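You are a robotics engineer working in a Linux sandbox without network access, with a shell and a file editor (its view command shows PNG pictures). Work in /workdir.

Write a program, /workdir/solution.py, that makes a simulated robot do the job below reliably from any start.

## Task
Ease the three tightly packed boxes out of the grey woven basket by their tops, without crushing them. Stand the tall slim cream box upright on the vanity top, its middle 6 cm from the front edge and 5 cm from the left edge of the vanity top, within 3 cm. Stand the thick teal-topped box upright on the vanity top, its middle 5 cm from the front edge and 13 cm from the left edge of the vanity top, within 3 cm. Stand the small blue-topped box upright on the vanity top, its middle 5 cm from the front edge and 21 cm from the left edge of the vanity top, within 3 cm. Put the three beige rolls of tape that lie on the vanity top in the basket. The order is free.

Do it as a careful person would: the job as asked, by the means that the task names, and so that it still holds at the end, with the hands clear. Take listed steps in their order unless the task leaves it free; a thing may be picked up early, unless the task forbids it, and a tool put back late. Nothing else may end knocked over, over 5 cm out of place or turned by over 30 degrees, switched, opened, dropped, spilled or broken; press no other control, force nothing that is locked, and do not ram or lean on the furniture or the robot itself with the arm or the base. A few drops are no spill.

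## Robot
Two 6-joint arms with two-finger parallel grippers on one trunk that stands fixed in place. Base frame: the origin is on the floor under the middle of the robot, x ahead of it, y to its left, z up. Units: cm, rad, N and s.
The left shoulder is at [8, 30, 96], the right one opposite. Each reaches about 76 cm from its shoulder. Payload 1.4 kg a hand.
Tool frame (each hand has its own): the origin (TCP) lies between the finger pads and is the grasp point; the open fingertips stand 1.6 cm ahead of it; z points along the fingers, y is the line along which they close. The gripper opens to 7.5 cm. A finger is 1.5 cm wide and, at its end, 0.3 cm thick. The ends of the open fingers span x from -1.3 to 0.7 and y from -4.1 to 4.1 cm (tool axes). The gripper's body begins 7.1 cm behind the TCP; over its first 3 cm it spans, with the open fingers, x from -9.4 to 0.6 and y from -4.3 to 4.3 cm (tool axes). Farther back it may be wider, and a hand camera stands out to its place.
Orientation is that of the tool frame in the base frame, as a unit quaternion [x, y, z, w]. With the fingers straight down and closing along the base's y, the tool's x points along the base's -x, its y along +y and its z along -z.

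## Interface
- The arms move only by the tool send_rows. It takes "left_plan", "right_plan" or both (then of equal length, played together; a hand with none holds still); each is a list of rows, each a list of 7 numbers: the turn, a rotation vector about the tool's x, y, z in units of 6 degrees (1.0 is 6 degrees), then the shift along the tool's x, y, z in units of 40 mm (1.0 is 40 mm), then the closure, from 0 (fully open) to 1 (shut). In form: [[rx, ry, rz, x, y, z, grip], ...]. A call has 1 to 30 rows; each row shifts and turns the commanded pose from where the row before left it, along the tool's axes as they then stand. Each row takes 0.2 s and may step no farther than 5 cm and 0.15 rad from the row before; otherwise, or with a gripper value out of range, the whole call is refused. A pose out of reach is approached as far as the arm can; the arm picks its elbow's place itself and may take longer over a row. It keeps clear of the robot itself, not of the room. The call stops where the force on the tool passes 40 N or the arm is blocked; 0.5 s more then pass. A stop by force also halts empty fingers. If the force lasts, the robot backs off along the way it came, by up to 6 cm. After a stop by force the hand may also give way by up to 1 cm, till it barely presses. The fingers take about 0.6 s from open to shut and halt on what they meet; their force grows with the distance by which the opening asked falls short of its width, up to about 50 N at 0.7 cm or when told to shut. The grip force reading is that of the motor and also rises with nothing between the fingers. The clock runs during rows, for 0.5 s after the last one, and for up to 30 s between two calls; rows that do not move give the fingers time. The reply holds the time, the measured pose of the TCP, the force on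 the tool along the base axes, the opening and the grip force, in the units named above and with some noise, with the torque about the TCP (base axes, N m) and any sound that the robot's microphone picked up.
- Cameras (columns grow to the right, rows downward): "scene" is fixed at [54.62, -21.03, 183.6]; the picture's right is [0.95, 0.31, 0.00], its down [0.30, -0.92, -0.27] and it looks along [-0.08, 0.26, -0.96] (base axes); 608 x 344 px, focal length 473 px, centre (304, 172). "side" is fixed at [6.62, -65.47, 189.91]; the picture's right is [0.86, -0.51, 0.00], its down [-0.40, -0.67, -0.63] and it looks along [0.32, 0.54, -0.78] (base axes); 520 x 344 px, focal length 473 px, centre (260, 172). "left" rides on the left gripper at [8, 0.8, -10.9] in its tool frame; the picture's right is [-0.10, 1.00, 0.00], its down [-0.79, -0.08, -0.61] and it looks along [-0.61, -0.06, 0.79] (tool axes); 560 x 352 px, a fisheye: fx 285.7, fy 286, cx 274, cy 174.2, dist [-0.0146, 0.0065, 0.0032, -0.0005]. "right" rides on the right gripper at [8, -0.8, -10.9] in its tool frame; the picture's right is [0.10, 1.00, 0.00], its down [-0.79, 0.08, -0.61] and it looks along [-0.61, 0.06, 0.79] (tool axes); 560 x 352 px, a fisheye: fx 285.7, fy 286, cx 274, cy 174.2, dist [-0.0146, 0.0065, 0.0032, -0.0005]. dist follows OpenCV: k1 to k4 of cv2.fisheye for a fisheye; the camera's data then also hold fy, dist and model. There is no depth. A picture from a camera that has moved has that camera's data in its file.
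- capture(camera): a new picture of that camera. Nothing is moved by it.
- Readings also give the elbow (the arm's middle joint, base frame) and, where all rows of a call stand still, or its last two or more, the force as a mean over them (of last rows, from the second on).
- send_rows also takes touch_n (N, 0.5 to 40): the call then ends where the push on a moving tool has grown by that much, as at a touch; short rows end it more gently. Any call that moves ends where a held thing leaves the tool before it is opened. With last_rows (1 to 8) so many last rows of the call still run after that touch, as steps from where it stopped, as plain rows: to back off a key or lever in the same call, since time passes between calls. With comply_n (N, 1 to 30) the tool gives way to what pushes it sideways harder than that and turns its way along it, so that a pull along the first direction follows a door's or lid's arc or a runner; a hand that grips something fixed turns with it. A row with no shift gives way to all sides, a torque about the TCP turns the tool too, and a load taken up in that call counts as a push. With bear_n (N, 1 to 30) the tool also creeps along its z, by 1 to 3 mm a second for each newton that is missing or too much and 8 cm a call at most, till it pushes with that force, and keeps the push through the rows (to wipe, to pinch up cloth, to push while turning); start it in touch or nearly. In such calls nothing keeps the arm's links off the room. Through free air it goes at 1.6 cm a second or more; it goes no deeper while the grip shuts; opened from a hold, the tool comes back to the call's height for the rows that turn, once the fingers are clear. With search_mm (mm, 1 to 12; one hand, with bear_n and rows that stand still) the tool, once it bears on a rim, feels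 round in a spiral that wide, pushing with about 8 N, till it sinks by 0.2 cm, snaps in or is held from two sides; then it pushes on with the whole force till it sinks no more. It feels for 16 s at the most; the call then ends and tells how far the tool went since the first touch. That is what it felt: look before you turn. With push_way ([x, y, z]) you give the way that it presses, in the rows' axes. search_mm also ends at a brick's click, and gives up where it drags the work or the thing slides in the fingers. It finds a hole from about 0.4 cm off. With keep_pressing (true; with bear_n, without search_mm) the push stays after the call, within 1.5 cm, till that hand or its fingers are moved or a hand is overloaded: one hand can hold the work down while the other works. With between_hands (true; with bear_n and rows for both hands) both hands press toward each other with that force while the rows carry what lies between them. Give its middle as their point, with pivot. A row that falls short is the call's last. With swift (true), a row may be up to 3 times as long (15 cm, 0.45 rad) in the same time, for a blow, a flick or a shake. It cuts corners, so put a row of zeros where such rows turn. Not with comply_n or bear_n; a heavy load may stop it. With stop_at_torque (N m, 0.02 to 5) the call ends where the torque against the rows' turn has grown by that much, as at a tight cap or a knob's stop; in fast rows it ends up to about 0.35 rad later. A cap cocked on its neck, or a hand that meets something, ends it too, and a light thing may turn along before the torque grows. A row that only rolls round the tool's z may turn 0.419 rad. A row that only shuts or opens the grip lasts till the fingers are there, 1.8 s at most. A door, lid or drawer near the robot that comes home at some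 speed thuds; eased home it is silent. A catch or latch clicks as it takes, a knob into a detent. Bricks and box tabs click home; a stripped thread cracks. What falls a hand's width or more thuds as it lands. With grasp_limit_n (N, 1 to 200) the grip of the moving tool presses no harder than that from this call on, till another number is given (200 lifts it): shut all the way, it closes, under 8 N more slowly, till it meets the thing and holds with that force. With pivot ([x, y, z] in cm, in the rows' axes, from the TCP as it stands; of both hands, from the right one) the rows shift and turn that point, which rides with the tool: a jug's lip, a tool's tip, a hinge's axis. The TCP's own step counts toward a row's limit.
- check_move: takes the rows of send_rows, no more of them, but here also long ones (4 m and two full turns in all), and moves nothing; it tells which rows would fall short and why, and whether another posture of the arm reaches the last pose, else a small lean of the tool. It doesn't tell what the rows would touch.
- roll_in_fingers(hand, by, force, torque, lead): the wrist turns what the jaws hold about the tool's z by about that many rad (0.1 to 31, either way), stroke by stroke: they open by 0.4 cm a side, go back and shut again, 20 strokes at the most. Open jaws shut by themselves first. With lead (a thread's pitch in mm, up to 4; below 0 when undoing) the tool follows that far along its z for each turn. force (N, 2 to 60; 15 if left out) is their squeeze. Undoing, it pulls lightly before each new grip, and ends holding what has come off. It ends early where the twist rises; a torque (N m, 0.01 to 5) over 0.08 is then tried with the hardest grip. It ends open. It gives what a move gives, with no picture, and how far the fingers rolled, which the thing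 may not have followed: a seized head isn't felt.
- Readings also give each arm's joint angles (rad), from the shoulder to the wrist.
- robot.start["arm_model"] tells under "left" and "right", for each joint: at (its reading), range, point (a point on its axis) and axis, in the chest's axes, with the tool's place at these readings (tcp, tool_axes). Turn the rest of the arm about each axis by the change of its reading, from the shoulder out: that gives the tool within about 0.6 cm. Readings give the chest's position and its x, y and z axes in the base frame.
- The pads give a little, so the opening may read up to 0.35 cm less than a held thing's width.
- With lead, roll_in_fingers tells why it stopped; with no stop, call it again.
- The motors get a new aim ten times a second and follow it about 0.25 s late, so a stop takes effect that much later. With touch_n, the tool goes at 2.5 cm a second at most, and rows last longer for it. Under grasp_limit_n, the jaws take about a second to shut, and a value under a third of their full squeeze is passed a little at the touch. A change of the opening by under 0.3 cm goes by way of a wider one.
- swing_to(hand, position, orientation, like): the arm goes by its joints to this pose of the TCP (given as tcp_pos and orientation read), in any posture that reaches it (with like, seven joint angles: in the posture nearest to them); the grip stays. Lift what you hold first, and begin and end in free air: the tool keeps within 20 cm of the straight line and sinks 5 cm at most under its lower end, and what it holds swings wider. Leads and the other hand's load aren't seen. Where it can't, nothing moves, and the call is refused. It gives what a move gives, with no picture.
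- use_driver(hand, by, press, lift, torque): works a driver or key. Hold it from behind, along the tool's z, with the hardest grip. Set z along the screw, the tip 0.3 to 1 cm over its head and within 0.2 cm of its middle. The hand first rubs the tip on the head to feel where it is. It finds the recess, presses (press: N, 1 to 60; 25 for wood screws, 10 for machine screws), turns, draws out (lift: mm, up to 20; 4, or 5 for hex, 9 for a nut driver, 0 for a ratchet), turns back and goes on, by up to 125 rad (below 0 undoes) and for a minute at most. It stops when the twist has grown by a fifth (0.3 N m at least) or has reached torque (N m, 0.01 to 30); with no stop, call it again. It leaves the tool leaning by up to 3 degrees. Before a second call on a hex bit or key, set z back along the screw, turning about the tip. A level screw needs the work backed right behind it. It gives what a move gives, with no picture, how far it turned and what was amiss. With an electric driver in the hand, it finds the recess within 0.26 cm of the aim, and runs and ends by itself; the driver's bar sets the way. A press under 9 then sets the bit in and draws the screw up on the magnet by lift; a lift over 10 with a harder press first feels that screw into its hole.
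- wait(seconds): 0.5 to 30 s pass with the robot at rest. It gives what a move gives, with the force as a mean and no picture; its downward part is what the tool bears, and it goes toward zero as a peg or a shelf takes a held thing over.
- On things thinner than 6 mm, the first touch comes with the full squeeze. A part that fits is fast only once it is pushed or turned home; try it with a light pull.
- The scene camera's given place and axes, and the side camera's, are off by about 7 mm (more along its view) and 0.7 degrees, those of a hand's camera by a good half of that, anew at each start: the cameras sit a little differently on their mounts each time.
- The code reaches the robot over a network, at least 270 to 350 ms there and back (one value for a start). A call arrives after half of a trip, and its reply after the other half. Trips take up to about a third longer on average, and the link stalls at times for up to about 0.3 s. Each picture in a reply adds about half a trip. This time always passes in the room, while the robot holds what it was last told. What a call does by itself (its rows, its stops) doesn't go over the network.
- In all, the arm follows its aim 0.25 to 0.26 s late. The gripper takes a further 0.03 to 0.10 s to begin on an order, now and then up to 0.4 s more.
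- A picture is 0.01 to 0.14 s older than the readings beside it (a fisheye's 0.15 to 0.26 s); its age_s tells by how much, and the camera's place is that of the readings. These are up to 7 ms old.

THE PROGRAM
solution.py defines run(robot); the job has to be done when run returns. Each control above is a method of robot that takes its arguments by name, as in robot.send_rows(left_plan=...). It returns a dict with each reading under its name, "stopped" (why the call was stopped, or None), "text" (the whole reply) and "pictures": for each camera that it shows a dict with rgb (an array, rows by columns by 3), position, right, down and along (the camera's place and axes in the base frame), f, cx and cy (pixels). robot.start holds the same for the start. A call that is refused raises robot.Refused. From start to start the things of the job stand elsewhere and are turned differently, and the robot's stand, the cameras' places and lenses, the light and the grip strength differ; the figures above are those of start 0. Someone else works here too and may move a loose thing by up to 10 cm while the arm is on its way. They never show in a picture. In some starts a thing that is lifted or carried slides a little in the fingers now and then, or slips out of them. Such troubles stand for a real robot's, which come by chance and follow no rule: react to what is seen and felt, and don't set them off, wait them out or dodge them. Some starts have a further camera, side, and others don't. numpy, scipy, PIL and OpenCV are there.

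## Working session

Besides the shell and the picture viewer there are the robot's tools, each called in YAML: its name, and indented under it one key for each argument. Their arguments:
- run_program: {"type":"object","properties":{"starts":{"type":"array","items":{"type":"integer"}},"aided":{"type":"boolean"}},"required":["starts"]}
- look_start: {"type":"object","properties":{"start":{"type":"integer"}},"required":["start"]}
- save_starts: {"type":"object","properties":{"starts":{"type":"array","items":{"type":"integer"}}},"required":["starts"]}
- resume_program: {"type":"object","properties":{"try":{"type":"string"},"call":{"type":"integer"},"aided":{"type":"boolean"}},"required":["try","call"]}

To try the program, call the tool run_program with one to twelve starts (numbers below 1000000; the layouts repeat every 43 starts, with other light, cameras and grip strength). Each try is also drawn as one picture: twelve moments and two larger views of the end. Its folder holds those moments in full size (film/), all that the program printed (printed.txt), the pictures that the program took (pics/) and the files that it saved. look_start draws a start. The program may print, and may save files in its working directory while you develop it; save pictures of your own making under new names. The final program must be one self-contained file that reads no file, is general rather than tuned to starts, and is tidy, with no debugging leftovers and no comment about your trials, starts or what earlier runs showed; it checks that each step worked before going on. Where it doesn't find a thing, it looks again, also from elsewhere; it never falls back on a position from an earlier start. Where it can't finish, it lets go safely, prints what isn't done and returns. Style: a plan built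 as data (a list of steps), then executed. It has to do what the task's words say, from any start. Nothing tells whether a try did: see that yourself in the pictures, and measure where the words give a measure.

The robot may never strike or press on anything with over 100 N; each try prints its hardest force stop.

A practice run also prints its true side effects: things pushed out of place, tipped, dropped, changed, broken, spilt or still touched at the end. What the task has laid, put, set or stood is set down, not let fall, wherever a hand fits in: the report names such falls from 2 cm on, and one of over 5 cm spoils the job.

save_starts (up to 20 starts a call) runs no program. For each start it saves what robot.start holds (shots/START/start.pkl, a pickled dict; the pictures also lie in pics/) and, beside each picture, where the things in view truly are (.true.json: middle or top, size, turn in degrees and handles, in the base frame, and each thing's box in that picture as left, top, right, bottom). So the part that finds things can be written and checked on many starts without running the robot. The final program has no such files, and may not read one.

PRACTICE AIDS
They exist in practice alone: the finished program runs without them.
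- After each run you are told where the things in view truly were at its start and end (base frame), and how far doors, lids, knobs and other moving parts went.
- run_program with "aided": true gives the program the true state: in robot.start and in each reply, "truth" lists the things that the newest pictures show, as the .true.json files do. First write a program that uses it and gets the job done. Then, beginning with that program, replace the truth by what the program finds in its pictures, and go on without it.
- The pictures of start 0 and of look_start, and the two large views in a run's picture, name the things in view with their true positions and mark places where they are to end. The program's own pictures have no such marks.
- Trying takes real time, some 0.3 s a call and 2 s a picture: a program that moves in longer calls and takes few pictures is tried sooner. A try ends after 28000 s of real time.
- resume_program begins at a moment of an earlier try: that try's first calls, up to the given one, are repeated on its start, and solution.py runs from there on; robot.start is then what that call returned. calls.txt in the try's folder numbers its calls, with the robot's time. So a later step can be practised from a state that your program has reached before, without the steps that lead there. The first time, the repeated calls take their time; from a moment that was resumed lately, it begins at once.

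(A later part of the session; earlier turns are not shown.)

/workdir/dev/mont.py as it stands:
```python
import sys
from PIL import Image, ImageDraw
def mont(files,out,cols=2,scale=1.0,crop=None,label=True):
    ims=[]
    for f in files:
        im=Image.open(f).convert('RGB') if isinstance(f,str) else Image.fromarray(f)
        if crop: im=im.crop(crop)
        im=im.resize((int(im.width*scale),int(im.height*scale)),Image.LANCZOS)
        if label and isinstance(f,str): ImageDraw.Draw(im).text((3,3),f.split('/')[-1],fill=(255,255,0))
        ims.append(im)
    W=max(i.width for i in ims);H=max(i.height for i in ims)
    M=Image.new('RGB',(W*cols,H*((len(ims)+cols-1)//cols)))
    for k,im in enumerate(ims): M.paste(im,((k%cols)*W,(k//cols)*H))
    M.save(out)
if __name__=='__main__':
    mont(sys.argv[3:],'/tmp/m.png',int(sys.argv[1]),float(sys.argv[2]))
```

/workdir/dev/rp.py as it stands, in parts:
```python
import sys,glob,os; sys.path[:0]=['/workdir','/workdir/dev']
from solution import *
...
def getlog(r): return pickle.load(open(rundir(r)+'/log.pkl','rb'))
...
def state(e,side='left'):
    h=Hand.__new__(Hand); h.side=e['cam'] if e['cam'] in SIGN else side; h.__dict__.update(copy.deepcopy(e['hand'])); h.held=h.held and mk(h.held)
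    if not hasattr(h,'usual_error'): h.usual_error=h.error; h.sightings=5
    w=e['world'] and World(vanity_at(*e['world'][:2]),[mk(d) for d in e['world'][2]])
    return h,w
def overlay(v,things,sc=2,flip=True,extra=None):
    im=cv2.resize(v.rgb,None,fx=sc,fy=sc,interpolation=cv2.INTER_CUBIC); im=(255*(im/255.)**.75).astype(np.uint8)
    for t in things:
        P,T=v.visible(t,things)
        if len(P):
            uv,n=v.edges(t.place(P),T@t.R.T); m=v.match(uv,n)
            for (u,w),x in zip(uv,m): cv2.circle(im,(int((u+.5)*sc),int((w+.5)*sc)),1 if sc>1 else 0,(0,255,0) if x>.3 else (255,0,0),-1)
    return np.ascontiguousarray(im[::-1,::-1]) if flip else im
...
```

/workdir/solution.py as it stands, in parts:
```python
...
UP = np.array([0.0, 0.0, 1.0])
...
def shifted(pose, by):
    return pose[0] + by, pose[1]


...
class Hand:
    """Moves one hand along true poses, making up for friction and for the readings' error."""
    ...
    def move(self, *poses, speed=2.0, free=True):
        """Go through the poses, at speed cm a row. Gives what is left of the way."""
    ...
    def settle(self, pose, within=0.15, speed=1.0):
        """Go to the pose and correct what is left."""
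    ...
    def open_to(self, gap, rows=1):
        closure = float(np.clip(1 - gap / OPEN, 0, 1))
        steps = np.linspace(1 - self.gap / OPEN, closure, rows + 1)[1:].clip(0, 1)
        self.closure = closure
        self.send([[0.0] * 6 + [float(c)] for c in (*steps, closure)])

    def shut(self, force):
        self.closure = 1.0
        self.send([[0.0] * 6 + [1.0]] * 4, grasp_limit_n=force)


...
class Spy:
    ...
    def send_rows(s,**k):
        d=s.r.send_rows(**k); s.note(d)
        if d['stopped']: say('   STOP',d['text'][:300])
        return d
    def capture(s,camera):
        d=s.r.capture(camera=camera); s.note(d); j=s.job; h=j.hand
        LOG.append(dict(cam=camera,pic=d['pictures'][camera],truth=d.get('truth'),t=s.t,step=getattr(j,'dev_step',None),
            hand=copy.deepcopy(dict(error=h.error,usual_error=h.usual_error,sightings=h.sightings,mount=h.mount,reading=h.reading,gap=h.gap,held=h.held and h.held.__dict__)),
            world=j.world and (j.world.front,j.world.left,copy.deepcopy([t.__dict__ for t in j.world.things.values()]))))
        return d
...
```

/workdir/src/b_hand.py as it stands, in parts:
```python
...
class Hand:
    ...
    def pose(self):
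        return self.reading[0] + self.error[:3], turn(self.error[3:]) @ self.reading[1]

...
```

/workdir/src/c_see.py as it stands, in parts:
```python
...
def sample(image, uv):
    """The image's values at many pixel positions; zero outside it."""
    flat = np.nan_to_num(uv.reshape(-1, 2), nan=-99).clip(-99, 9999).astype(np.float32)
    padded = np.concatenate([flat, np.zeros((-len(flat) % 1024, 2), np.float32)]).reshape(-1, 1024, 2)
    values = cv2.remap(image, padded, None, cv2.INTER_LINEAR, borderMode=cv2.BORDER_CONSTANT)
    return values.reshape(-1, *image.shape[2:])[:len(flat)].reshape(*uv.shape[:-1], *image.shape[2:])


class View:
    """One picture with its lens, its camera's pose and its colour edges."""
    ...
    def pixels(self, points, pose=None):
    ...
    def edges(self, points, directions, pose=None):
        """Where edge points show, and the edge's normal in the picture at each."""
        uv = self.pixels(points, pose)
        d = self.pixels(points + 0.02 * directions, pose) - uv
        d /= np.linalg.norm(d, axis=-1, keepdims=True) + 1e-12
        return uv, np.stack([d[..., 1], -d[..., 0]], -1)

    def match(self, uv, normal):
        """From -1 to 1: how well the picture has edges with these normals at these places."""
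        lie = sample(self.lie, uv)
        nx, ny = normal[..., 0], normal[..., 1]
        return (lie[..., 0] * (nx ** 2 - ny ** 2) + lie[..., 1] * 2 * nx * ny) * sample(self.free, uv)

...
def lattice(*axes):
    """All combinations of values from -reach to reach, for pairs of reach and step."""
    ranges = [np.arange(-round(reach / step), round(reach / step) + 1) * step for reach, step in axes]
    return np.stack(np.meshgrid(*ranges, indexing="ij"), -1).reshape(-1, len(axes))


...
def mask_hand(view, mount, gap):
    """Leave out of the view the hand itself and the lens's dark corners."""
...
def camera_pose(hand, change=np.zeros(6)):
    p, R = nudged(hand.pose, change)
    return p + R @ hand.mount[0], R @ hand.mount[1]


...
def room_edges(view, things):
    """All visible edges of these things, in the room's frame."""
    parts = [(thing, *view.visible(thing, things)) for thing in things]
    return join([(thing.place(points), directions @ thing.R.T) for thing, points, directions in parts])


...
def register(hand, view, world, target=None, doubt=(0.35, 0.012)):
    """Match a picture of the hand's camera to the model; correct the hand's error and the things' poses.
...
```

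```bash
cd /workdir; cat > /tmp/t2.py <<'E'
import sys; sys.path[:0]=['/workdir/dev']
from rp import *
Lg=getlog('013_start18'); ims=[]
e=Lg[1]; h,w=state(e); v=View(e['pic']); mask_hand(v,h.mount,h.gap); v.pose=camera_pose(h)
th=list(w.things.values()); P,T=room_edges(v,th); n=v.edges(P,T)[1]
sh=lattice((2.5,.1),(2.5,.1),(2,.4))@v.pose[1].T
sc=v.match(v.pixels(P-sh[:,None]),n).mean(1); print(sc.max(),sh[sc.argmax()])
h.error=h.error+np.r_[sh[sc.argmax()],0,0,0]; h.usual_error=h.error
print(register(h,v,w,doubt=(1,.05)),h.error[:3],np.degrees(h.error[3:]))
print(Lg[0]['hand']['reading'],Lg[1]['hand']['reading'])
print(e['pic']['position'],e['pic'].get('age_s'),Lg[3]['pic']['position'])
ims.append(overlay(v,[w.vanity]+list(w.things.values()),1.5))
ims.append(cv2.resize(Lg[2]['pic']['rgb'],None,fx=1.4,fy=1.4))
mont(ims,'/tmp/a.png',2)
print(Lg[2]['truth'][:4])
E
python /tmp/t2.py; cat runs/013_start18/calls.txt | cut -c1-200
```

```text
0.4959676512758343 [ 0.49 -0.39 -1.24]
{'cream': np.float64(0.6480253414703578), 'teal': np.float64(0.6200672926283278)} [ 0.75  0.25 -2.38] [ 3.36  3.75 -1.2 ]
(array([ 47.91,  11.01, 104.87]), array([[-0.71,  0.  ,  0.7 ],
       [ 0.01,  1.  ,  0.  ],
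       [-0.7 ,  0.01, -0.71]])) (array([ 67.21,  12.04, 106.74]), array([[-0.18, -0.01,  0.98],
       [-0.05,  1.  ,  0.  ],
       [-0.98, -0.05, -0.18]]))
[ 54.96  12.46 100.74] 0.23 [ 54.97  12.46 100.74]
[{'name': 'scent refill box', 'centre': [72.2, 12.7, 94.5], 'size': [8.8, 3.0, 18.2], 'yaw': 0.0, 'tilt': 0, 'foot_top_z': [85.4, 103.6]}, {'name': 'vanity top left end', 'top': [71.0, 18.5, 85.0], 'size': [19.0, 22.0], 'yaw': -90.0}, {'name': 'cotton buds box', 'centre': [72.2, 17.1, 92.8], 'size': [9.0, 5.4, 14.8], 'yaw': 0.0, 'tilt': 0, 'foot_top_z': [85.4, 100.2]}, {'name': 'gauze box', 'centre': [72.2, 9.8, 90.3], 'size': [6.2, 2.4, 9.8], 'yaw': 0.0, 'tilt': 0, 'foot_top_z': [85.4, 95.2]}]
1 1.9 s send_rows
2 3.6 s send_rows
3 6.6 s send_rows
4 7.0 s capture
5 11.1 s send_rows
6 12.6 s send_rows
7 12.9 s capture
8 13.5 s capture
9 14.2 s capture
```

View /tmp/a.png

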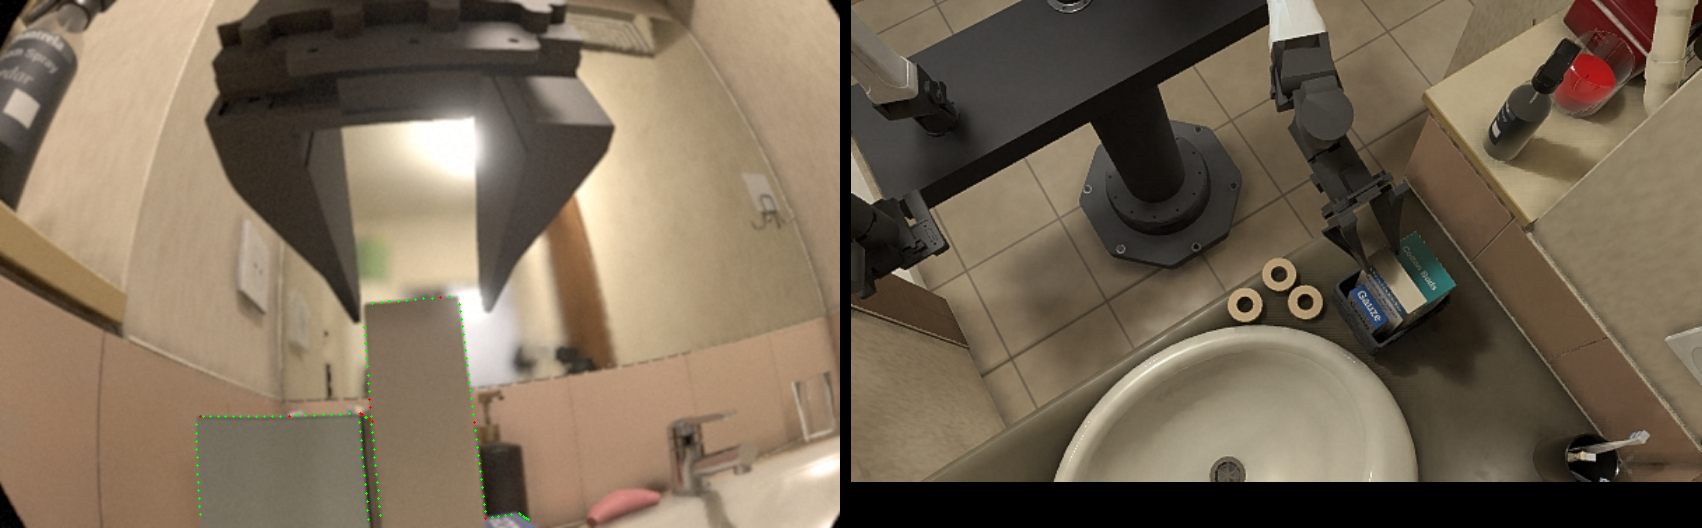

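```bash
cd /workdir; sed -n '44,54p' runs/013_start4/calls.txt; echo; sed -n '68,77p' runs/013_start12/calls.txt
cat > /tmp/exp.py <<'E'

def run(robot):
    h=Hand(robot,'left'); h.closure=1-h.gap/7.5
    def tr():
        d=robot.capture(camera='left'); t=[x for x in d['truth'] if 'cotton' in x['name']]
        print(round(d['time_s'],1),np.round(h.pose[0],1),h.gap,d.get('left_grasp_force'),t and (t[0]['centre'],t[0]['tilt'],round(h.pose[0][2]-t[0]['centre'][2],2)))
    tr(); h.shut(FORCE); tr(); s=h.pose
    try:
        for z in (1.5,3,4.5,6,7.5,9,11):
            h.move(shifted(s,z*UP),speed=.8); tr()
    except Trouble as e: print(e); tr()
FORCE=24
E
cat src/a_*.py src/b_*.py /tmp/exp.py > solution.py
```

```text
44 63.5 s capture
45 66.4 s send_rows
46 67.6 s send_rows
47 69.8 s send_rows
48 72.3 s send_rows
49 72.6 s capture
50 75.6 s send_rows
51 78.7 s send_rows
52 79.0 s capture
53 80.4 s send_rows
54 81.7 s send_rows

68 91.0 s send_rows
69 92.1 s send_rows
70 93.2 s send_rows
71 94.2 s send_rows
72 94.6 s capture
73 97.4 s send_rows
74 98.6 s send_rows
75 101.7 s send_rows
76 102.0 s capture
77 102.6 s capture
```

resume_program:
  try: "013_start4"
  call: 44
  aided: true

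```text
start 4: the program crashed; ended at 64 s after 1 calls; force stops 0; side effects: none; picture: runs/014_start4/film.png
truly, at the start (base frame, cm): scent refill box middle [62.2, 6.2, 94.5], turned 0.0 degrees; vanity top left end top [61.0, 13.5, 85.0], turned -90.0 degrees; cotton buds box middle [62.2, 10.6, 92.8], turned 0.0 degrees; gauze box middle [62.2, 3.3, 90.3], turned 0.0 degrees; plaster tape roll middle [55.5, -2.5, 85.8], turned -90.0 degrees; woven basket middle [62.2, 7.5, 89.4], turned -90.0 degrees; plaster tape roll middle [49.7, -3.5, 85.8], turned -90.0 degrees; plaster tape roll middle [50.9, -10.7, 85.8], turned -179.0 degrees; hand brush middle [40.2, 53.2, 74.8], turned -90.0 degrees; dustpan middle [43.2, 53.2, 73.6], turned -90.0 degrees; hand cream sachet middle [60.0, -60.0, 85.2], turned -90.0 degrees; squeezed toothpaste tube middle [51.9, -69.0, 85.9], turned -90.0 degrees; candle glass middle [54.8, 40.8, 111.7], turned -90.0 degrees; squeezed toothpaste tube cap middle [58.8, -69.0, 86.7], turned -90.0 degrees; first aid tin middle [51.2, 51.8, 111.1], turned -90.0 degrees
truly, at the end (base frame, cm): scent refill box middle [53.1, 19.8, 94.1], turned 6.0 degrees; vanity top left end top [61.0, 13.5, 85.0], turned -90.0 degrees; cotton buds box middle [62.2, 10.6, 92.8], turned 0.0 degrees; gauze box middle [62.2, 3.3, 90.3], turned 0.0 degrees; plaster tape roll middle [55.5, -2.5, 85.8], turned -90.0 degrees; woven basket middle [62.2, 7.5, 89.4], turned -90.0 degrees; plaster tape roll middle [49.7, -3.5, 85.8], turned -90.0 degrees; plaster tape roll middle [50.9, -10.7, 85.8], turned -179.0 degrees; room spray bottle middle [55.4, 28.3, 117.9], turned -160.0 degrees; toothbrush middle [92.5, 13.7, 94.6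], turned -129.0 degrees; toothbrush middle [93.4, 17.7, 94.4], turned 88.0 degrees; candle glass middle [54.8, 40.8, 111.7], turned -90.0 degrees; spray trigger middle [54.5, 30.8, 123.8], turned to -0.0 degrees (shut 0.0, open 22.0); toothbrush cup middle [93.8, 15.0, 90.8], turned -90.0 degrees; toothbrush middle [94.8, 13.5, 94.6], turned -59.0 degrees; soap dispenser pump middle [94.2, -1.0, 102.9], slid to -0.0 (shut 0.0, open 1.4)
truly, parts that move: first aid tin lid turns from 0 (shut) to 100 (open) degrees: -0 at the start, -0 to -0 on the way, -0 at the end; soap dispenser pump slides from 0 (shut) to 14 (open) mm: -0 at the start, -0 to -0 on the way, -0 at the end; spray trigger turns from 0 (shut) to 22 (open) degrees: -0 at the start, -0 to -0 on the way, -0 at the end
Traceback (most recent call last):
  File "solution.py", line 458, in run
    tr(); h.shut(FORCE); tr(); s=h.pose
    ~~^^
  File "solution.py", line 457, in tr
    print(round(d['time_s'],1),np.round(h.pose[0],1),h.gap,d.get('left_grasp_force'),t and (t[0]['centre'],t[0]['tilt'],round(h.pose[0][2]-t[0]['centre'][2],2)))
                ~^^^^^^^^^^
KeyError: 'time_s'
```

resume_program:
  try: "013_start12"
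  call: 72
  aided: true

```text
start 12: the program crashed; ended at 95 s after 1 calls; force stops 0; side effects: none; picture: runs/015_start12/film.png
truly, at the start (base frame, cm): scent refill box middle [72.2, 1.2, 94.5], turned 0.0 degrees; vanity top left end top [71.0, 8.5, 85.0], turned -90.0 degrees; cotton buds box middle [72.2, 5.6, 92.8], turned 0.0 degrees; gauze box middle [72.2, -1.7, 90.3], turned 0.0 degrees; plaster tape roll middle [65.5, -7.5, 85.8], turned -90.0 degrees; woven basket middle [72.2, 2.5, 89.4], turned -90.0 degrees; plaster tape roll middle [59.7, -8.5, 85.8], turned -90.0 degrees; plaster tape roll middle [59.0, -16.2, 85.8], turned -180.0 degrees; hand brush middle [50.2, 48.2, 74.8], turned -90.0 degrees; dustpan middle [53.2, 48.2, 73.6], turned -90.0 degrees; candle glass middle [64.8, 35.8, 111.7], turned -90.0 degrees; first aid tin middle [61.2, 46.8, 111.1], turned -90.0 degrees; first aid tin lid middle [61.2, 46.8, 115.5], turned to -0.0 degrees (shut 0.0, open 100.0); room spray bottle middle [65.4, 23.3, 117.9], turned -160.0 degrees
truly, at the end (base frame, cm): scent refill box middle [63.3, 14.1, 94.1], turned 1.0 degrees; vanity top left end top [71.0, 8.5, 85.0], turned -90.0 degrees; cotton buds box middle [72.2, 5.7, 92.8], turned 0.0 degrees; gauze box middle [72.2, -1.7, 90.3], turned 0.0 degrees; plaster tape roll middle [65.5, -7.5, 85.8], turned -90.0 degrees; woven basket middle [72.2, 2.5, 89.4], turned -90.0 degrees; plaster tape roll middle [59.7, -8.5, 85.8], turned -90.0 degrees; plaster tape roll middle [59.0, -16.2, 85.8], turned -180.0 degrees; room spray bottle middle [65.4, 23.3, 117.9], turned -160.0 degrees; toothbrush middle [102.5, 8.7, 94.6], turned -129.0 degrees; toothbrush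 middle [103.4, 12.7, 94.4], turned 88.0 degrees; candle glass middle [64.8, 35.8, 111.7], turned -90.0 degrees; spray trigger middle [64.5, 25.8, 123.8], turned to -0.0 degrees (shut 0.0, open 22.0); toothbrush cup middle [103.8, 10.0, 90.8], turned -90.0 degrees; toothbrush middle [104.8, 8.5, 94.6], turned -59.0 degrees; soap dispenser pump middle [104.2, -6.0, 102.9], slid to -0.0 (shut 0.0, open 1.4)
truly, parts that move: first aid tin lid turns from 0 (shut) to 100 (open) degrees: -0 at the start, -0 to -0 on the way, -0 at the end; spray trigger turns from 0 (shut) to 22 (open) degrees: -0 at the start, -0 to -0 on the way, -0 at the end; soap dispenser pump slides from 0 (shut) to 14 (open) mm: -0 at the start, -0 to -0 on the way, -0 at the end
Traceback (most recent call last):
  File "solution.py", line 458, in run
    tr(); h.shut(FORCE); tr(); s=h.pose
    ~~^^
  File "solution.py", line 457, in tr
    print(round(d['time_s'],1),np.round(h.pose[0],1),h.gap,d.get('left_grasp_force'),t and (t[0]['centre'],t[0]['tilt'],round(h.pose[0][2]-t[0]['centre'][2],2)))
                ~^^^^^^^^^^
KeyError: 'time_s'
```

```bash
cd /workdir; sed -i "s/round(d\['time_s'\],1),//; s/d.get('left_grasp_force'),//" /tmp/exp.py; cat src/a_*.py src/b_*.py /tmp/exp.py > solution.py
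```

```text
(no output)
```

resume_program:
  try: "013_start4"
  call: 44
  aided: true

```text
start 4: the program ran to its end; ended at 80 s after 17 calls; force stops 0; side effects: boxed is still touched; picture: runs/016_start4/film.png
truly, at the start (base frame, cm): scent refill box middle [62.2, 6.2, 94.5], turned 0.0 degrees; vanity top left end top [61.0, 13.5, 85.0], turned -90.0 degrees; cotton buds box middle [62.2, 10.6, 92.8], turned 0.0 degrees; gauze box middle [62.2, 3.3, 90.3], turned 0.0 degrees; plaster tape roll middle [55.5, -2.5, 85.8], turned -90.0 degrees; woven basket middle [62.2, 7.5, 89.4], turned -90.0 degrees; plaster tape roll middle [49.7, -3.5, 85.8], turned -90.0 degrees; plaster tape roll middle [50.9, -10.7, 85.8], turned -179.0 degrees; hand brush middle [40.2, 53.2, 74.8], turned -90.0 degrees; dustpan middle [43.2, 53.2, 73.6], turned -90.0 degrees; hand cream sachet middle [60.0, -60.0, 85.2], turned -90.0 degrees; squeezed toothpaste tube middle [51.9, -69.0, 85.9], turned -90.0 degrees; candle glass middle [54.8, 40.8, 111.7], turned -90.0 degrees; squeezed toothpaste tube cap middle [58.8, -69.0, 86.7], turned -90.0 degrees; first aid tin middle [51.2, 51.8, 111.1], turned -90.0 degrees
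truly, at the end (base frame, cm): scent refill box middle [53.1, 19.8, 94.1], turned 6.0 degrees; vanity top left end top [61.0, 13.5, 85.0], turned -90.0 degrees; cotton buds box middle [62.2, 10.4, 104.0], turned 0.0 degrees; gauze box middle [61.9, 3.4, 90.3], turned 0.0 degrees; plaster tape roll middle [55.5, -2.5, 85.8], turned -90.0 degrees; woven basket middle [61.9, 7.6, 89.4], turned -90.0 degrees; plaster tape roll middle [49.7, -3.5, 85.8], turned -90.0 degrees; plaster tape roll middle [50.9, -10.7, 85.8], turned -179.0 degrees; room spray bottle middle [55.4, 28.3, 117.9], turned -160.0 degrees; candle glass middle [54.8, 40.8, 111.7], turned -90.0 degrees; toothbrush middle [92.5, 13.7, 94.6], turned -129.0 degrees; soap dispenser pump middle [94.2, -1.0, 102.9], slid to -0.0 (shut 0.0, open 1.4); toothbrush middle [93.4, 17.7, 94.4], turned 88.0 degrees; toothbrush middle [94.8, 13.5, 94.6], turned -59.0 degrees; toothbrush cup middle [93.8, 15.0, 90.8], turned -90.0 degrees; squeezed toothpaste tube middle [51.9, -69.0, 85.9], turned -90.0 degrees
truly, parts that move: spray trigger turns from 0 (shut) to 22 (open) degrees: -0 at the start, -0 to -0 on the way, -0 at the end; soap dispenser pump slides from 0 (shut) to 14 (open) mm: -0 at the start, -0 to -0 on the way, -0 at the end
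[61.3 10.3 99.6] 6.62 ([62.2, 10.6, 92.8], 0, np.float64(6.83))
[61.4 10.3 99.7] 5.28 ([62.2, 10.6, 92.8], 0, np.float64(6.93))
[ 61.   10.5 100.4] 5.28 ([61.6, 10.9, 93.4], 2, np.float64(6.95))
[ 61.2  10.5 102.7] 5.28 ([61.9, 10.8, 95.7], 1, np.float64(6.98))
[ 61.3  10.1 104.3] 5.28 ([62.1, 10.5, 97.3], 0, np.float64(7.0))
[ 61.3  10.4 105.6] 5.28 ([62.1, 10.5, 98.5], 0, np.float64(7.06))
[ 61.2  10.2 107.1] 5.28 ([62.0, 10.5, 100.2], 0, np.float64(6.86))
[ 61.4  10.4 109. ] 5.28 ([62.1, 10.5, 102.1], 0, np.float64(6.89))
[ 61.3  10.2 110.9] 5.28 ([62.2, 10.4, 104.0], 0, np.float64(6.91))
```

resume_program:
  try: "013_start12"
  call: 72
  aided: true

```text
start 12: the program ran to its end; ended at 112 s after 17 calls; force stops 0; side effects: boxed is still touched; picture: runs/017_start12/film.png
truly, at the start (base frame, cm): scent refill box middle [72.2, 1.2, 94.5], turned 0.0 degrees; vanity top left end top [71.0, 8.5, 85.0], turned -90.0 degrees; cotton buds box middle [72.2, 5.6, 92.8], turned 0.0 degrees; gauze box middle [72.2, -1.7, 90.3], turned 0.0 degrees; plaster tape roll middle [65.5, -7.5, 85.8], turned -90.0 degrees; woven basket middle [72.2, 2.5, 89.4], turned -90.0 degrees; plaster tape roll middle [59.7, -8.5, 85.8], turned -90.0 degrees; plaster tape roll middle [59.0, -16.2, 85.8], turned -180.0 degrees; hand brush middle [50.2, 48.2, 74.8], turned -90.0 degrees; dustpan middle [53.2, 48.2, 73.6], turned -90.0 degrees; candle glass middle [64.8, 35.8, 111.7], turned -90.0 degrees; first aid tin middle [61.2, 46.8, 111.1], turned -90.0 degrees; first aid tin lid middle [61.2, 46.8, 115.5], turned to -0.0 degrees (shut 0.0, open 100.0); room spray bottle middle [65.4, 23.3, 117.9], turned -160.0 degrees
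truly, at the end (base frame, cm): scent refill box middle [63.3, 14.1, 94.1], turned 1.0 degrees; vanity top left end top [71.0, 8.5, 85.0], turned -90.0 degrees; cotton buds box middle [72.1, 5.4, 104.0], turned 0.0 degrees; gauze box middle [71.8, -1.6, 90.3], turned 0.0 degrees; plaster tape roll middle [65.5, -7.5, 85.8], turned -90.0 degrees; woven basket middle [71.8, 2.6, 89.4], turned -90.0 degrees; plaster tape roll middle [59.7, -8.5, 85.8], turned -90.0 degrees; plaster tape roll middle [59.0, -16.2, 85.8], turned -180.0 degrees; room spray bottle middle [65.4, 23.3, 117.9], turned -160.0 degrees; spray trigger middle [64.5, 25.8, 123.8], turned to -0.0 degrees (shut 0.0, open 22.0); candle glass middle [64.8, 35.8, 111.7], turned -90.0 degrees; toothbrush middle [102.5, 8.7, 94.6], turned -129.0 degrees; soap dispenser pump middle [104.2, -6.0, 102.9], slid to -0.0 (shut 0.0, open 1.4); toothbrush middle [103.4, 12.7, 94.4], turned 88.0 degrees; toothbrush middle [104.8, 8.5, 94.6], turned -59.0 degrees; toothbrush cup middle [103.8, 10.0, 90.8], turned -90.0 degrees
truly, parts that move: first aid tin lid turns from 0 (shut) to 100 (open) degrees: -0 at the start, -0 to -0 on the way, -0 at the end; spray trigger turns from 0 (shut) to 22 (open) degrees: -0 at the start, -0 to -0 on the way, -0 at the end; soap dispenser pump slides from 0 (shut) to 14 (open) mm: -0 at the start, -0 to -0 on the way, -0 at the end
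[71.   5.2 99.3] 6.61 ([72.2, 5.7, 92.8], 0, np.float64(6.5))
[71.   5.1 99.3] 5.28 ([72.2, 5.5, 92.8], 1, np.float64(6.47))
[70.7  5.2 99.6] 5.28 ([71.7, 5.7, 93.0], 2, np.float64(6.61))
[ 70.8   5.  101.9] 5.28 ([71.9, 5.4, 95.4], 2, np.float64(6.51))
[ 71.    5.  103.4] 5.28 ([72.1, 5.3, 96.9], 1, np.float64(6.54))
[ 71.    5.1 105.4] 5.28 ([72.1, 5.3, 98.9], 1, np.float64(6.48))
[ 70.9   5.1 107. ] 5.28 ([72.1, 5.3, 100.6], 0, np.float64(6.37))
[ 70.8   5.1 108.5] 5.28 ([72.0, 5.3, 102.1], 1, np.float64(6.38))
[ 71.    5.2 110.3] 5.28 ([72.1, 5.4, 104.0], 1, np.float64(6.3))
```

```bash
cd /workdir; cat > /tmp/exp.py <<'E'

def run(robot):
    h=Hand(robot,'left'); h.closure=1-h.gap/7.5
    def tr():
        d=robot.capture(camera='left'); t=[x for x in d['truth'] if 'cotton' in x['name']]
        print(np.round(h.pose[0],1),h.gap,t and (t[0]['centre'],t[0]['tilt'],float(round(h.pose[0][2]-t[0]['centre'][2],2))))
    h.shut(14); tr(); s=h.pose
    try:
        for z in (1.5,3,4.5,6,7.5,9,11):
            h.move(shifted(s,z*UP),speed=.8); tr()
    except Trouble as e: print(e); tr()
    for f in (20,26,30,34,38,42,46,50):
        d=robot.send_rows(left_plan=[[0]*6+[1.0]]*6,grasp_limit_n=f); print(f,d['left_finger_gap'],d['left_grasp_force'],[l for l in d['text'].split('\n') if 'heard' in l or 'sound' in l])
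E
cat src/a_*.py src/b_*.py /tmp/exp.py > solution.py
```

```text
(no output)
```

resume_program:
  try: "013_start4"
  call: 44
  aided: true

```text
start 4: the program ran to its end; ended at 96 s after 24 calls; force stops 0; side effects: boxed broken; boxed is still touched; picture: runs/018_start4/film.png
truly, at the start (base frame, cm): scent refill box middle [62.2, 6.2, 94.5], turned 0.0 degrees; vanity top left end top [61.0, 13.5, 85.0], turned -90.0 degrees; cotton buds box middle [62.2, 10.6, 92.8], turned 0.0 degrees; gauze box middle [62.2, 3.3, 90.3], turned 0.0 degrees; plaster tape roll middle [55.5, -2.5, 85.8], turned -90.0 degrees; woven basket middle [62.2, 7.5, 89.4], turned -90.0 degrees; plaster tape roll middle [49.7, -3.5, 85.8], turned -90.0 degrees; plaster tape roll middle [50.9, -10.7, 85.8], turned -179.0 degrees; hand brush middle [40.2, 53.2, 74.8], turned -90.0 degrees; dustpan middle [43.2, 53.2, 73.6], turned -90.0 degrees; hand cream sachet middle [60.0, -60.0, 85.2], turned -90.0 degrees; squeezed toothpaste tube middle [51.9, -69.0, 85.9], turned -90.0 degrees; candle glass middle [54.8, 40.8, 111.7], turned -90.0 degrees; squeezed toothpaste tube cap middle [58.8, -69.0, 86.7], turned -90.0 degrees; first aid tin middle [51.2, 51.8, 111.1], turned -90.0 degrees
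truly, at the end (base frame, cm): scent refill box middle [53.1, 19.8, 94.1], turned 6.0 degrees; vanity top left end top [61.0, 13.5, 85.0], turned -90.0 degrees; cotton buds box middle [62.2, 10.4, 104.0], turned 0.0 degrees; gauze box middle [61.9, 3.5, 90.3], turned 0.0 degrees; plaster tape roll middle [55.5, -2.5, 85.8], turned -90.0 degrees; woven basket middle [61.8, 7.7, 89.4], turned -90.0 degrees; plaster tape roll middle [49.7, -3.5, 85.8], turned -90.0 degrees; plaster tape roll middle [50.9, -10.7, 85.8], turned -179.0 degrees; room spray bottle middle [55.4, 28.3, 117.9], turned -160.0 degrees; candle glass middle [54.8, 40.8, 111.7], turned -90.0 degrees; toothbrush middle [92.5, 13.7, 94.6], turned -129.0 degrees; soap dispenser pump middle [94.2, -1.0, 102.9], slid to -0.0 (shut 0.0, open 1.4); toothbrush middle [93.4, 17.7, 94.4], turned 88.0 degrees; toothbrush middle [94.8, 13.5, 94.6], turned -59.0 degrees; toothbrush cup middle [93.8, 15.0, 90.8], turned -90.0 degrees; squeezed toothpaste tube middle [51.9, -69.0, 85.9], turned -90.0 degrees
truly, parts that move: spray trigger turns from 0 (shut) to 22 (open) degrees: -0 at the start, -0 to -0 on the way, -0 at the end; soap dispenser pump slides from 0 (shut) to 14 (open) mm: -0 at the start, -0 to -0 on the way, -0 at the end
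[61.3 10.3 99.7] 5.33 ([62.1, 10.7, 92.8], 0, 6.93)
[ 61.   10.5 100.4] 5.33 ([61.6, 10.9, 93.4], 2, 6.99)
[ 61.1  10.4 102.4] 5.33 ([61.8, 10.8, 95.4], 1, 7.05)
[ 61.2  10.4 104.1] 5.33 ([62.0, 10.7, 97.1], 1, 7.03)
[ 61.3  10.3 105.8] 5.33 ([62.1, 10.6, 98.9], 0, 6.95)
[ 61.3  10.3 107. ] 5.33 ([62.0, 10.4, 100.1], 0, 6.93)
[ 61.2  10.4 108.9] 5.33 ([62.1, 10.6, 102.0], 0, 6.91)
[ 61.4  10.2 110.9] 5.33 ([62.2, 10.4, 104.0], 0, 6.89)
20 5.28 18.5 []
26 5.26 24.8 []
30 5.23 30.0 []
34 5.23 30.6 []
38 5.23 30.0 []
42 5.06 33.0 []
46 4.97 36.3 []
50 4.42 47.8 ['heard: crack']
```

resume_program:
  try: "013_start4"
  call: 47
  aided: true

```text
start 4: the program ran to its end; ended at 75 s after 7 calls; force stops 0; side effects: boxed is still touched; picture: runs/019_start4/film.png
truly, at the start (base frame, cm): scent refill box middle [62.2, 6.2, 94.5], turned 0.0 degrees; vanity top left end top [61.0, 13.5, 85.0], turned -90.0 degrees; cotton buds box middle [62.2, 10.6, 92.8], turned 0.0 degrees; gauze box middle [62.2, 3.3, 90.3], turned 0.0 degrees; plaster tape roll middle [55.5, -2.5, 85.8], turned -90.0 degrees; woven basket middle [62.2, 7.5, 89.4], turned -90.0 degrees; plaster tape roll middle [49.7, -3.5, 85.8], turned -90.0 degrees; plaster tape roll middle [50.9, -10.7, 85.8], turned -179.0 degrees; hand brush middle [40.2, 53.2, 74.8], turned -90.0 degrees; dustpan middle [43.2, 53.2, 73.6], turned -90.0 degrees; hand cream sachet middle [60.0, -60.0, 85.2], turned -90.0 degrees; squeezed toothpaste tube middle [51.9, -69.0, 85.9], turned -90.0 degrees; candle glass middle [54.8, 40.8, 111.7], turned -90.0 degrees; squeezed toothpaste tube cap middle [58.8, -69.0, 86.7], turned -90.0 degrees; first aid tin middle [51.2, 51.8, 111.1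], turned -90.0 degrees
truly, at the end (base frame, cm): scent refill box middle [53.1, 19.8, 94.1], turned 6.0 degrees; cotton buds box middle [61.8, 10.9, 97.1], turned 0.0 degrees; gauze box middle [61.8, 3.5, 90.3], turned 0.0 degrees; plaster tape roll middle [55.5, -2.5, 85.8], turned -90.0 degrees; woven basket middle [61.9, 7.7, 89.4], turned -90.0 degrees; plaster tape roll middle [49.7, -3.5, 85.8], turned -90.0 degrees; plaster tape roll middle [50.9, -10.7, 85.8], turned -179.0 degrees; room spray bottle middle [55.4, 28.3, 117.9], turned -160.0 degrees; spray trigger middle [54.5, 30.8, 123.8], turned to -0.0 degrees (shut 0.0, open 22.0); candle glass middle [54.8, 40.8, 111.7], turned -90.0 degrees; toothbrush middle [92.5, 13.7, 94.6], turned -129.0 degrees; toothbrush middle [93.4, 17.7, 94.4], turned 88.0 degrees; soap dispenser pump middle [94.2, -1.0, 102.9], slid to -0.0 (shut 0.0, open 1.4); toothbrush middle [94.8, 13.5, 94.6], turned -59.0 degrees; toothbrush cup middle [93.8, 15.0, 90.8], turned -90.0 degrees; soap dispenser middle [95.3, -0.8, 92.5], turned -82.0 degrees
truly, parts that move: spray trigger turns from 0 (shut) to 22 (open) degrees: -0 at the start, -0 to -0 on the way, -0 at the end; soap dispenser pump slides from 0 (shut) to 14 (open) mm: -0 at the start, -0 to -0 on the way, -0 at the end
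[ 61.2  10.6 104.4] 5.3 ([61.8, 10.9, 94.7], 1, 9.75)
[ 61.   10.6 105.7] 5.3 ([61.7, 10.9, 96.0], 1, 9.69)
[ 61.1  10.6 106.7] 5.3 ([61.8, 10.7, 96.9], 0, 9.79)
[ 61.1  10.6 106.7] 5.3 ([61.8, 10.9, 97.1], 1, 9.58)
```

```bash
cd /workdir; cat > /tmp/exp.py <<'E'

def run(robot):
    h=Hand(robot,'left'); h.closure=1-h.gap/7.5
    def tr():
        d=robot.capture(camera='left'); t=[x for x in d['truth'] if 'cotton' in x['name']]
        print(np.round(h.pose[0],1),h.gap,t and (t[0]['centre'],t[0]['tilt'],float(round(h.pose[0][2]-t[0]['centre'][2],2))))
    s=h.pose
    for force in (14,22,14,10):
      h.shut(force); print('force',force)
      try:
        for z in (1.4,5.6,11.2):
            h.move(shifted(s,z*UP),speed=.8)
            if z>2: tr()
        h.move(shifted(s,0.3*UP),speed=.8); tr(); h.open_to(6.4); h.settle(s)
      except Trouble as e: print(e); tr(); h.open_to(6.6); h.settle(s)
E
cat src/a_*.py src/b_*.py /tmp/exp.py > solution.py
```

```text
(no output)
```

resume_program:
  try: "013_start4"
  call: 44
  aided: true

```text
start 4: the program ran to its end; ended at 139 s after 52 calls; force stops 0; side effects: none; picture: runs/020_start4/film.png
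truly, at the start (base frame, cm): scent refill box middle [62.2, 6.2, 94.5], turned 0.0 degrees; vanity top left end top [61.0, 13.5, 85.0], turned -90.0 degrees; cotton buds box middle [62.2, 10.6, 92.8], turned 0.0 degrees; gauze box middle [62.2, 3.3, 90.3], turned 0.0 degrees; plaster tape roll middle [55.5, -2.5, 85.8], turned -90.0 degrees; woven basket middle [62.2, 7.5, 89.4], turned -90.0 degrees; plaster tape roll middle [49.7, -3.5, 85.8], turned -90.0 degrees; plaster tape roll middle [50.9, -10.7, 85.8], turned -179.0 degrees; hand brush middle [40.2, 53.2, 74.8], turned -90.0 degrees; dustpan middle [43.2, 53.2, 73.6], turned -90.0 degrees; hand cream sachet middle [60.0, -60.0, 85.2], turned -90.0 degrees; squeezed toothpaste tube middle [51.9, -69.0, 85.9], turned -90.0 degrees; candle glass middle [54.8, 40.8, 111.7], turned -90.0 degrees; squeezed toothpaste tube cap middle [58.8, -69.0, 86.7], turned -90.0 degrees; first aid tin middle [51.2, 51.8, 111.1], turned -90.0 degrees
truly, at the end (base frame, cm): scent refill box middle [53.1, 19.8, 94.1], turned 6.0 degrees; vanity top left end top [61.0, 13.5, 85.0], turned -90.0 degrees; cotton buds box middle [61.7, 10.4, 92.8], turned 0.0 degrees; gauze box middle [61.4, 3.5, 90.3], turned 0.0 degrees; plaster tape roll middle [55.5, -2.5, 85.8], turned -90.0 degrees; woven basket middle [61.4, 7.7, 89.4], turned -90.0 degrees; plaster tape roll middle [49.7, -3.5, 85.8], turned -90.0 degrees; plaster tape roll middle [50.9, -10.7, 85.8], turned -179.0 degrees; room spray bottle middle [55.4, 28.3, 117.9], turned -160.0 degrees; toothbrush middle [92.5, 13.7, 94.6], turned -129.0 degrees; toothbrush middle [93.4, 17.7, 94.4], turned 88.0 degrees; spray trigger middle [54.5, 30.8, 123.8], turned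 to -0.0 degrees (shut 0.0, open 22.0); candle glass middle [54.8, 40.8, 111.7], turned -90.0 degrees; toothbrush middle [94.8, 13.5, 94.6], turned -59.0 degrees; toothbrush cup middle [93.8, 15.0, 90.8], turned -90.0 degrees; soap dispenser pump middle [94.2, -1.0, 102.9], slid to -0.0 (shut 0.0, open 1.4)
truly, parts that move: spray trigger turns from 0 (shut) to 22 (open) degrees: -0 at the start, -0 to -0 on the way, -0 at the end; soap dispenser pump slides from 0 (shut) to 14 (open) mm: -0 at the start, -0 to -0 on the way, -0 at the end
force 14
[ 61.2  10.6 105.2] 5.33 ([61.9, 10.7, 98.2], 1, 6.96)
[ 61.3  10.2 110.8] 5.33 ([62.1, 10.4, 103.9], 0, 6.91)
[ 61.4  10.3 100.2] 5.33 ([62.1, 10.4, 93.3], 0, 6.91)
force 22
[ 61.2  10.5 104.6] 5.26 ([61.4, 10.7, 97.1], 2, 7.51)
[ 61.3  10.4 110.5] 5.26 ([61.6, 10.6, 103.2], 2, 7.34)
[ 61.4  10.3 100.2] 5.26 ([61.8, 10.5, 92.9], 1, 7.32)
force 14
[ 61.1  10.2 104.6] 5.3 ([61.6, 10.5, 97.6], 1, 6.96)
[ 61.4  10.3 110.9] 5.3 ([61.8, 10.4, 104.1], 1, 6.84)
[ 61.2  10.2 100.1] 5.3 ([61.7, 10.4, 93.2], 1, 6.89)
force 10
[ 61.2  10.2 104.4] 5.33 ([61.5, 10.5, 97.0], 2, 7.37)
[ 61.3  10.3 110.8] 5.33 ([61.7, 10.4, 103.5], 1, 7.25)
[ 61.3  10.3 100.1] 5.33 ([61.7, 10.5, 92.8], 0, 7.3)
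```

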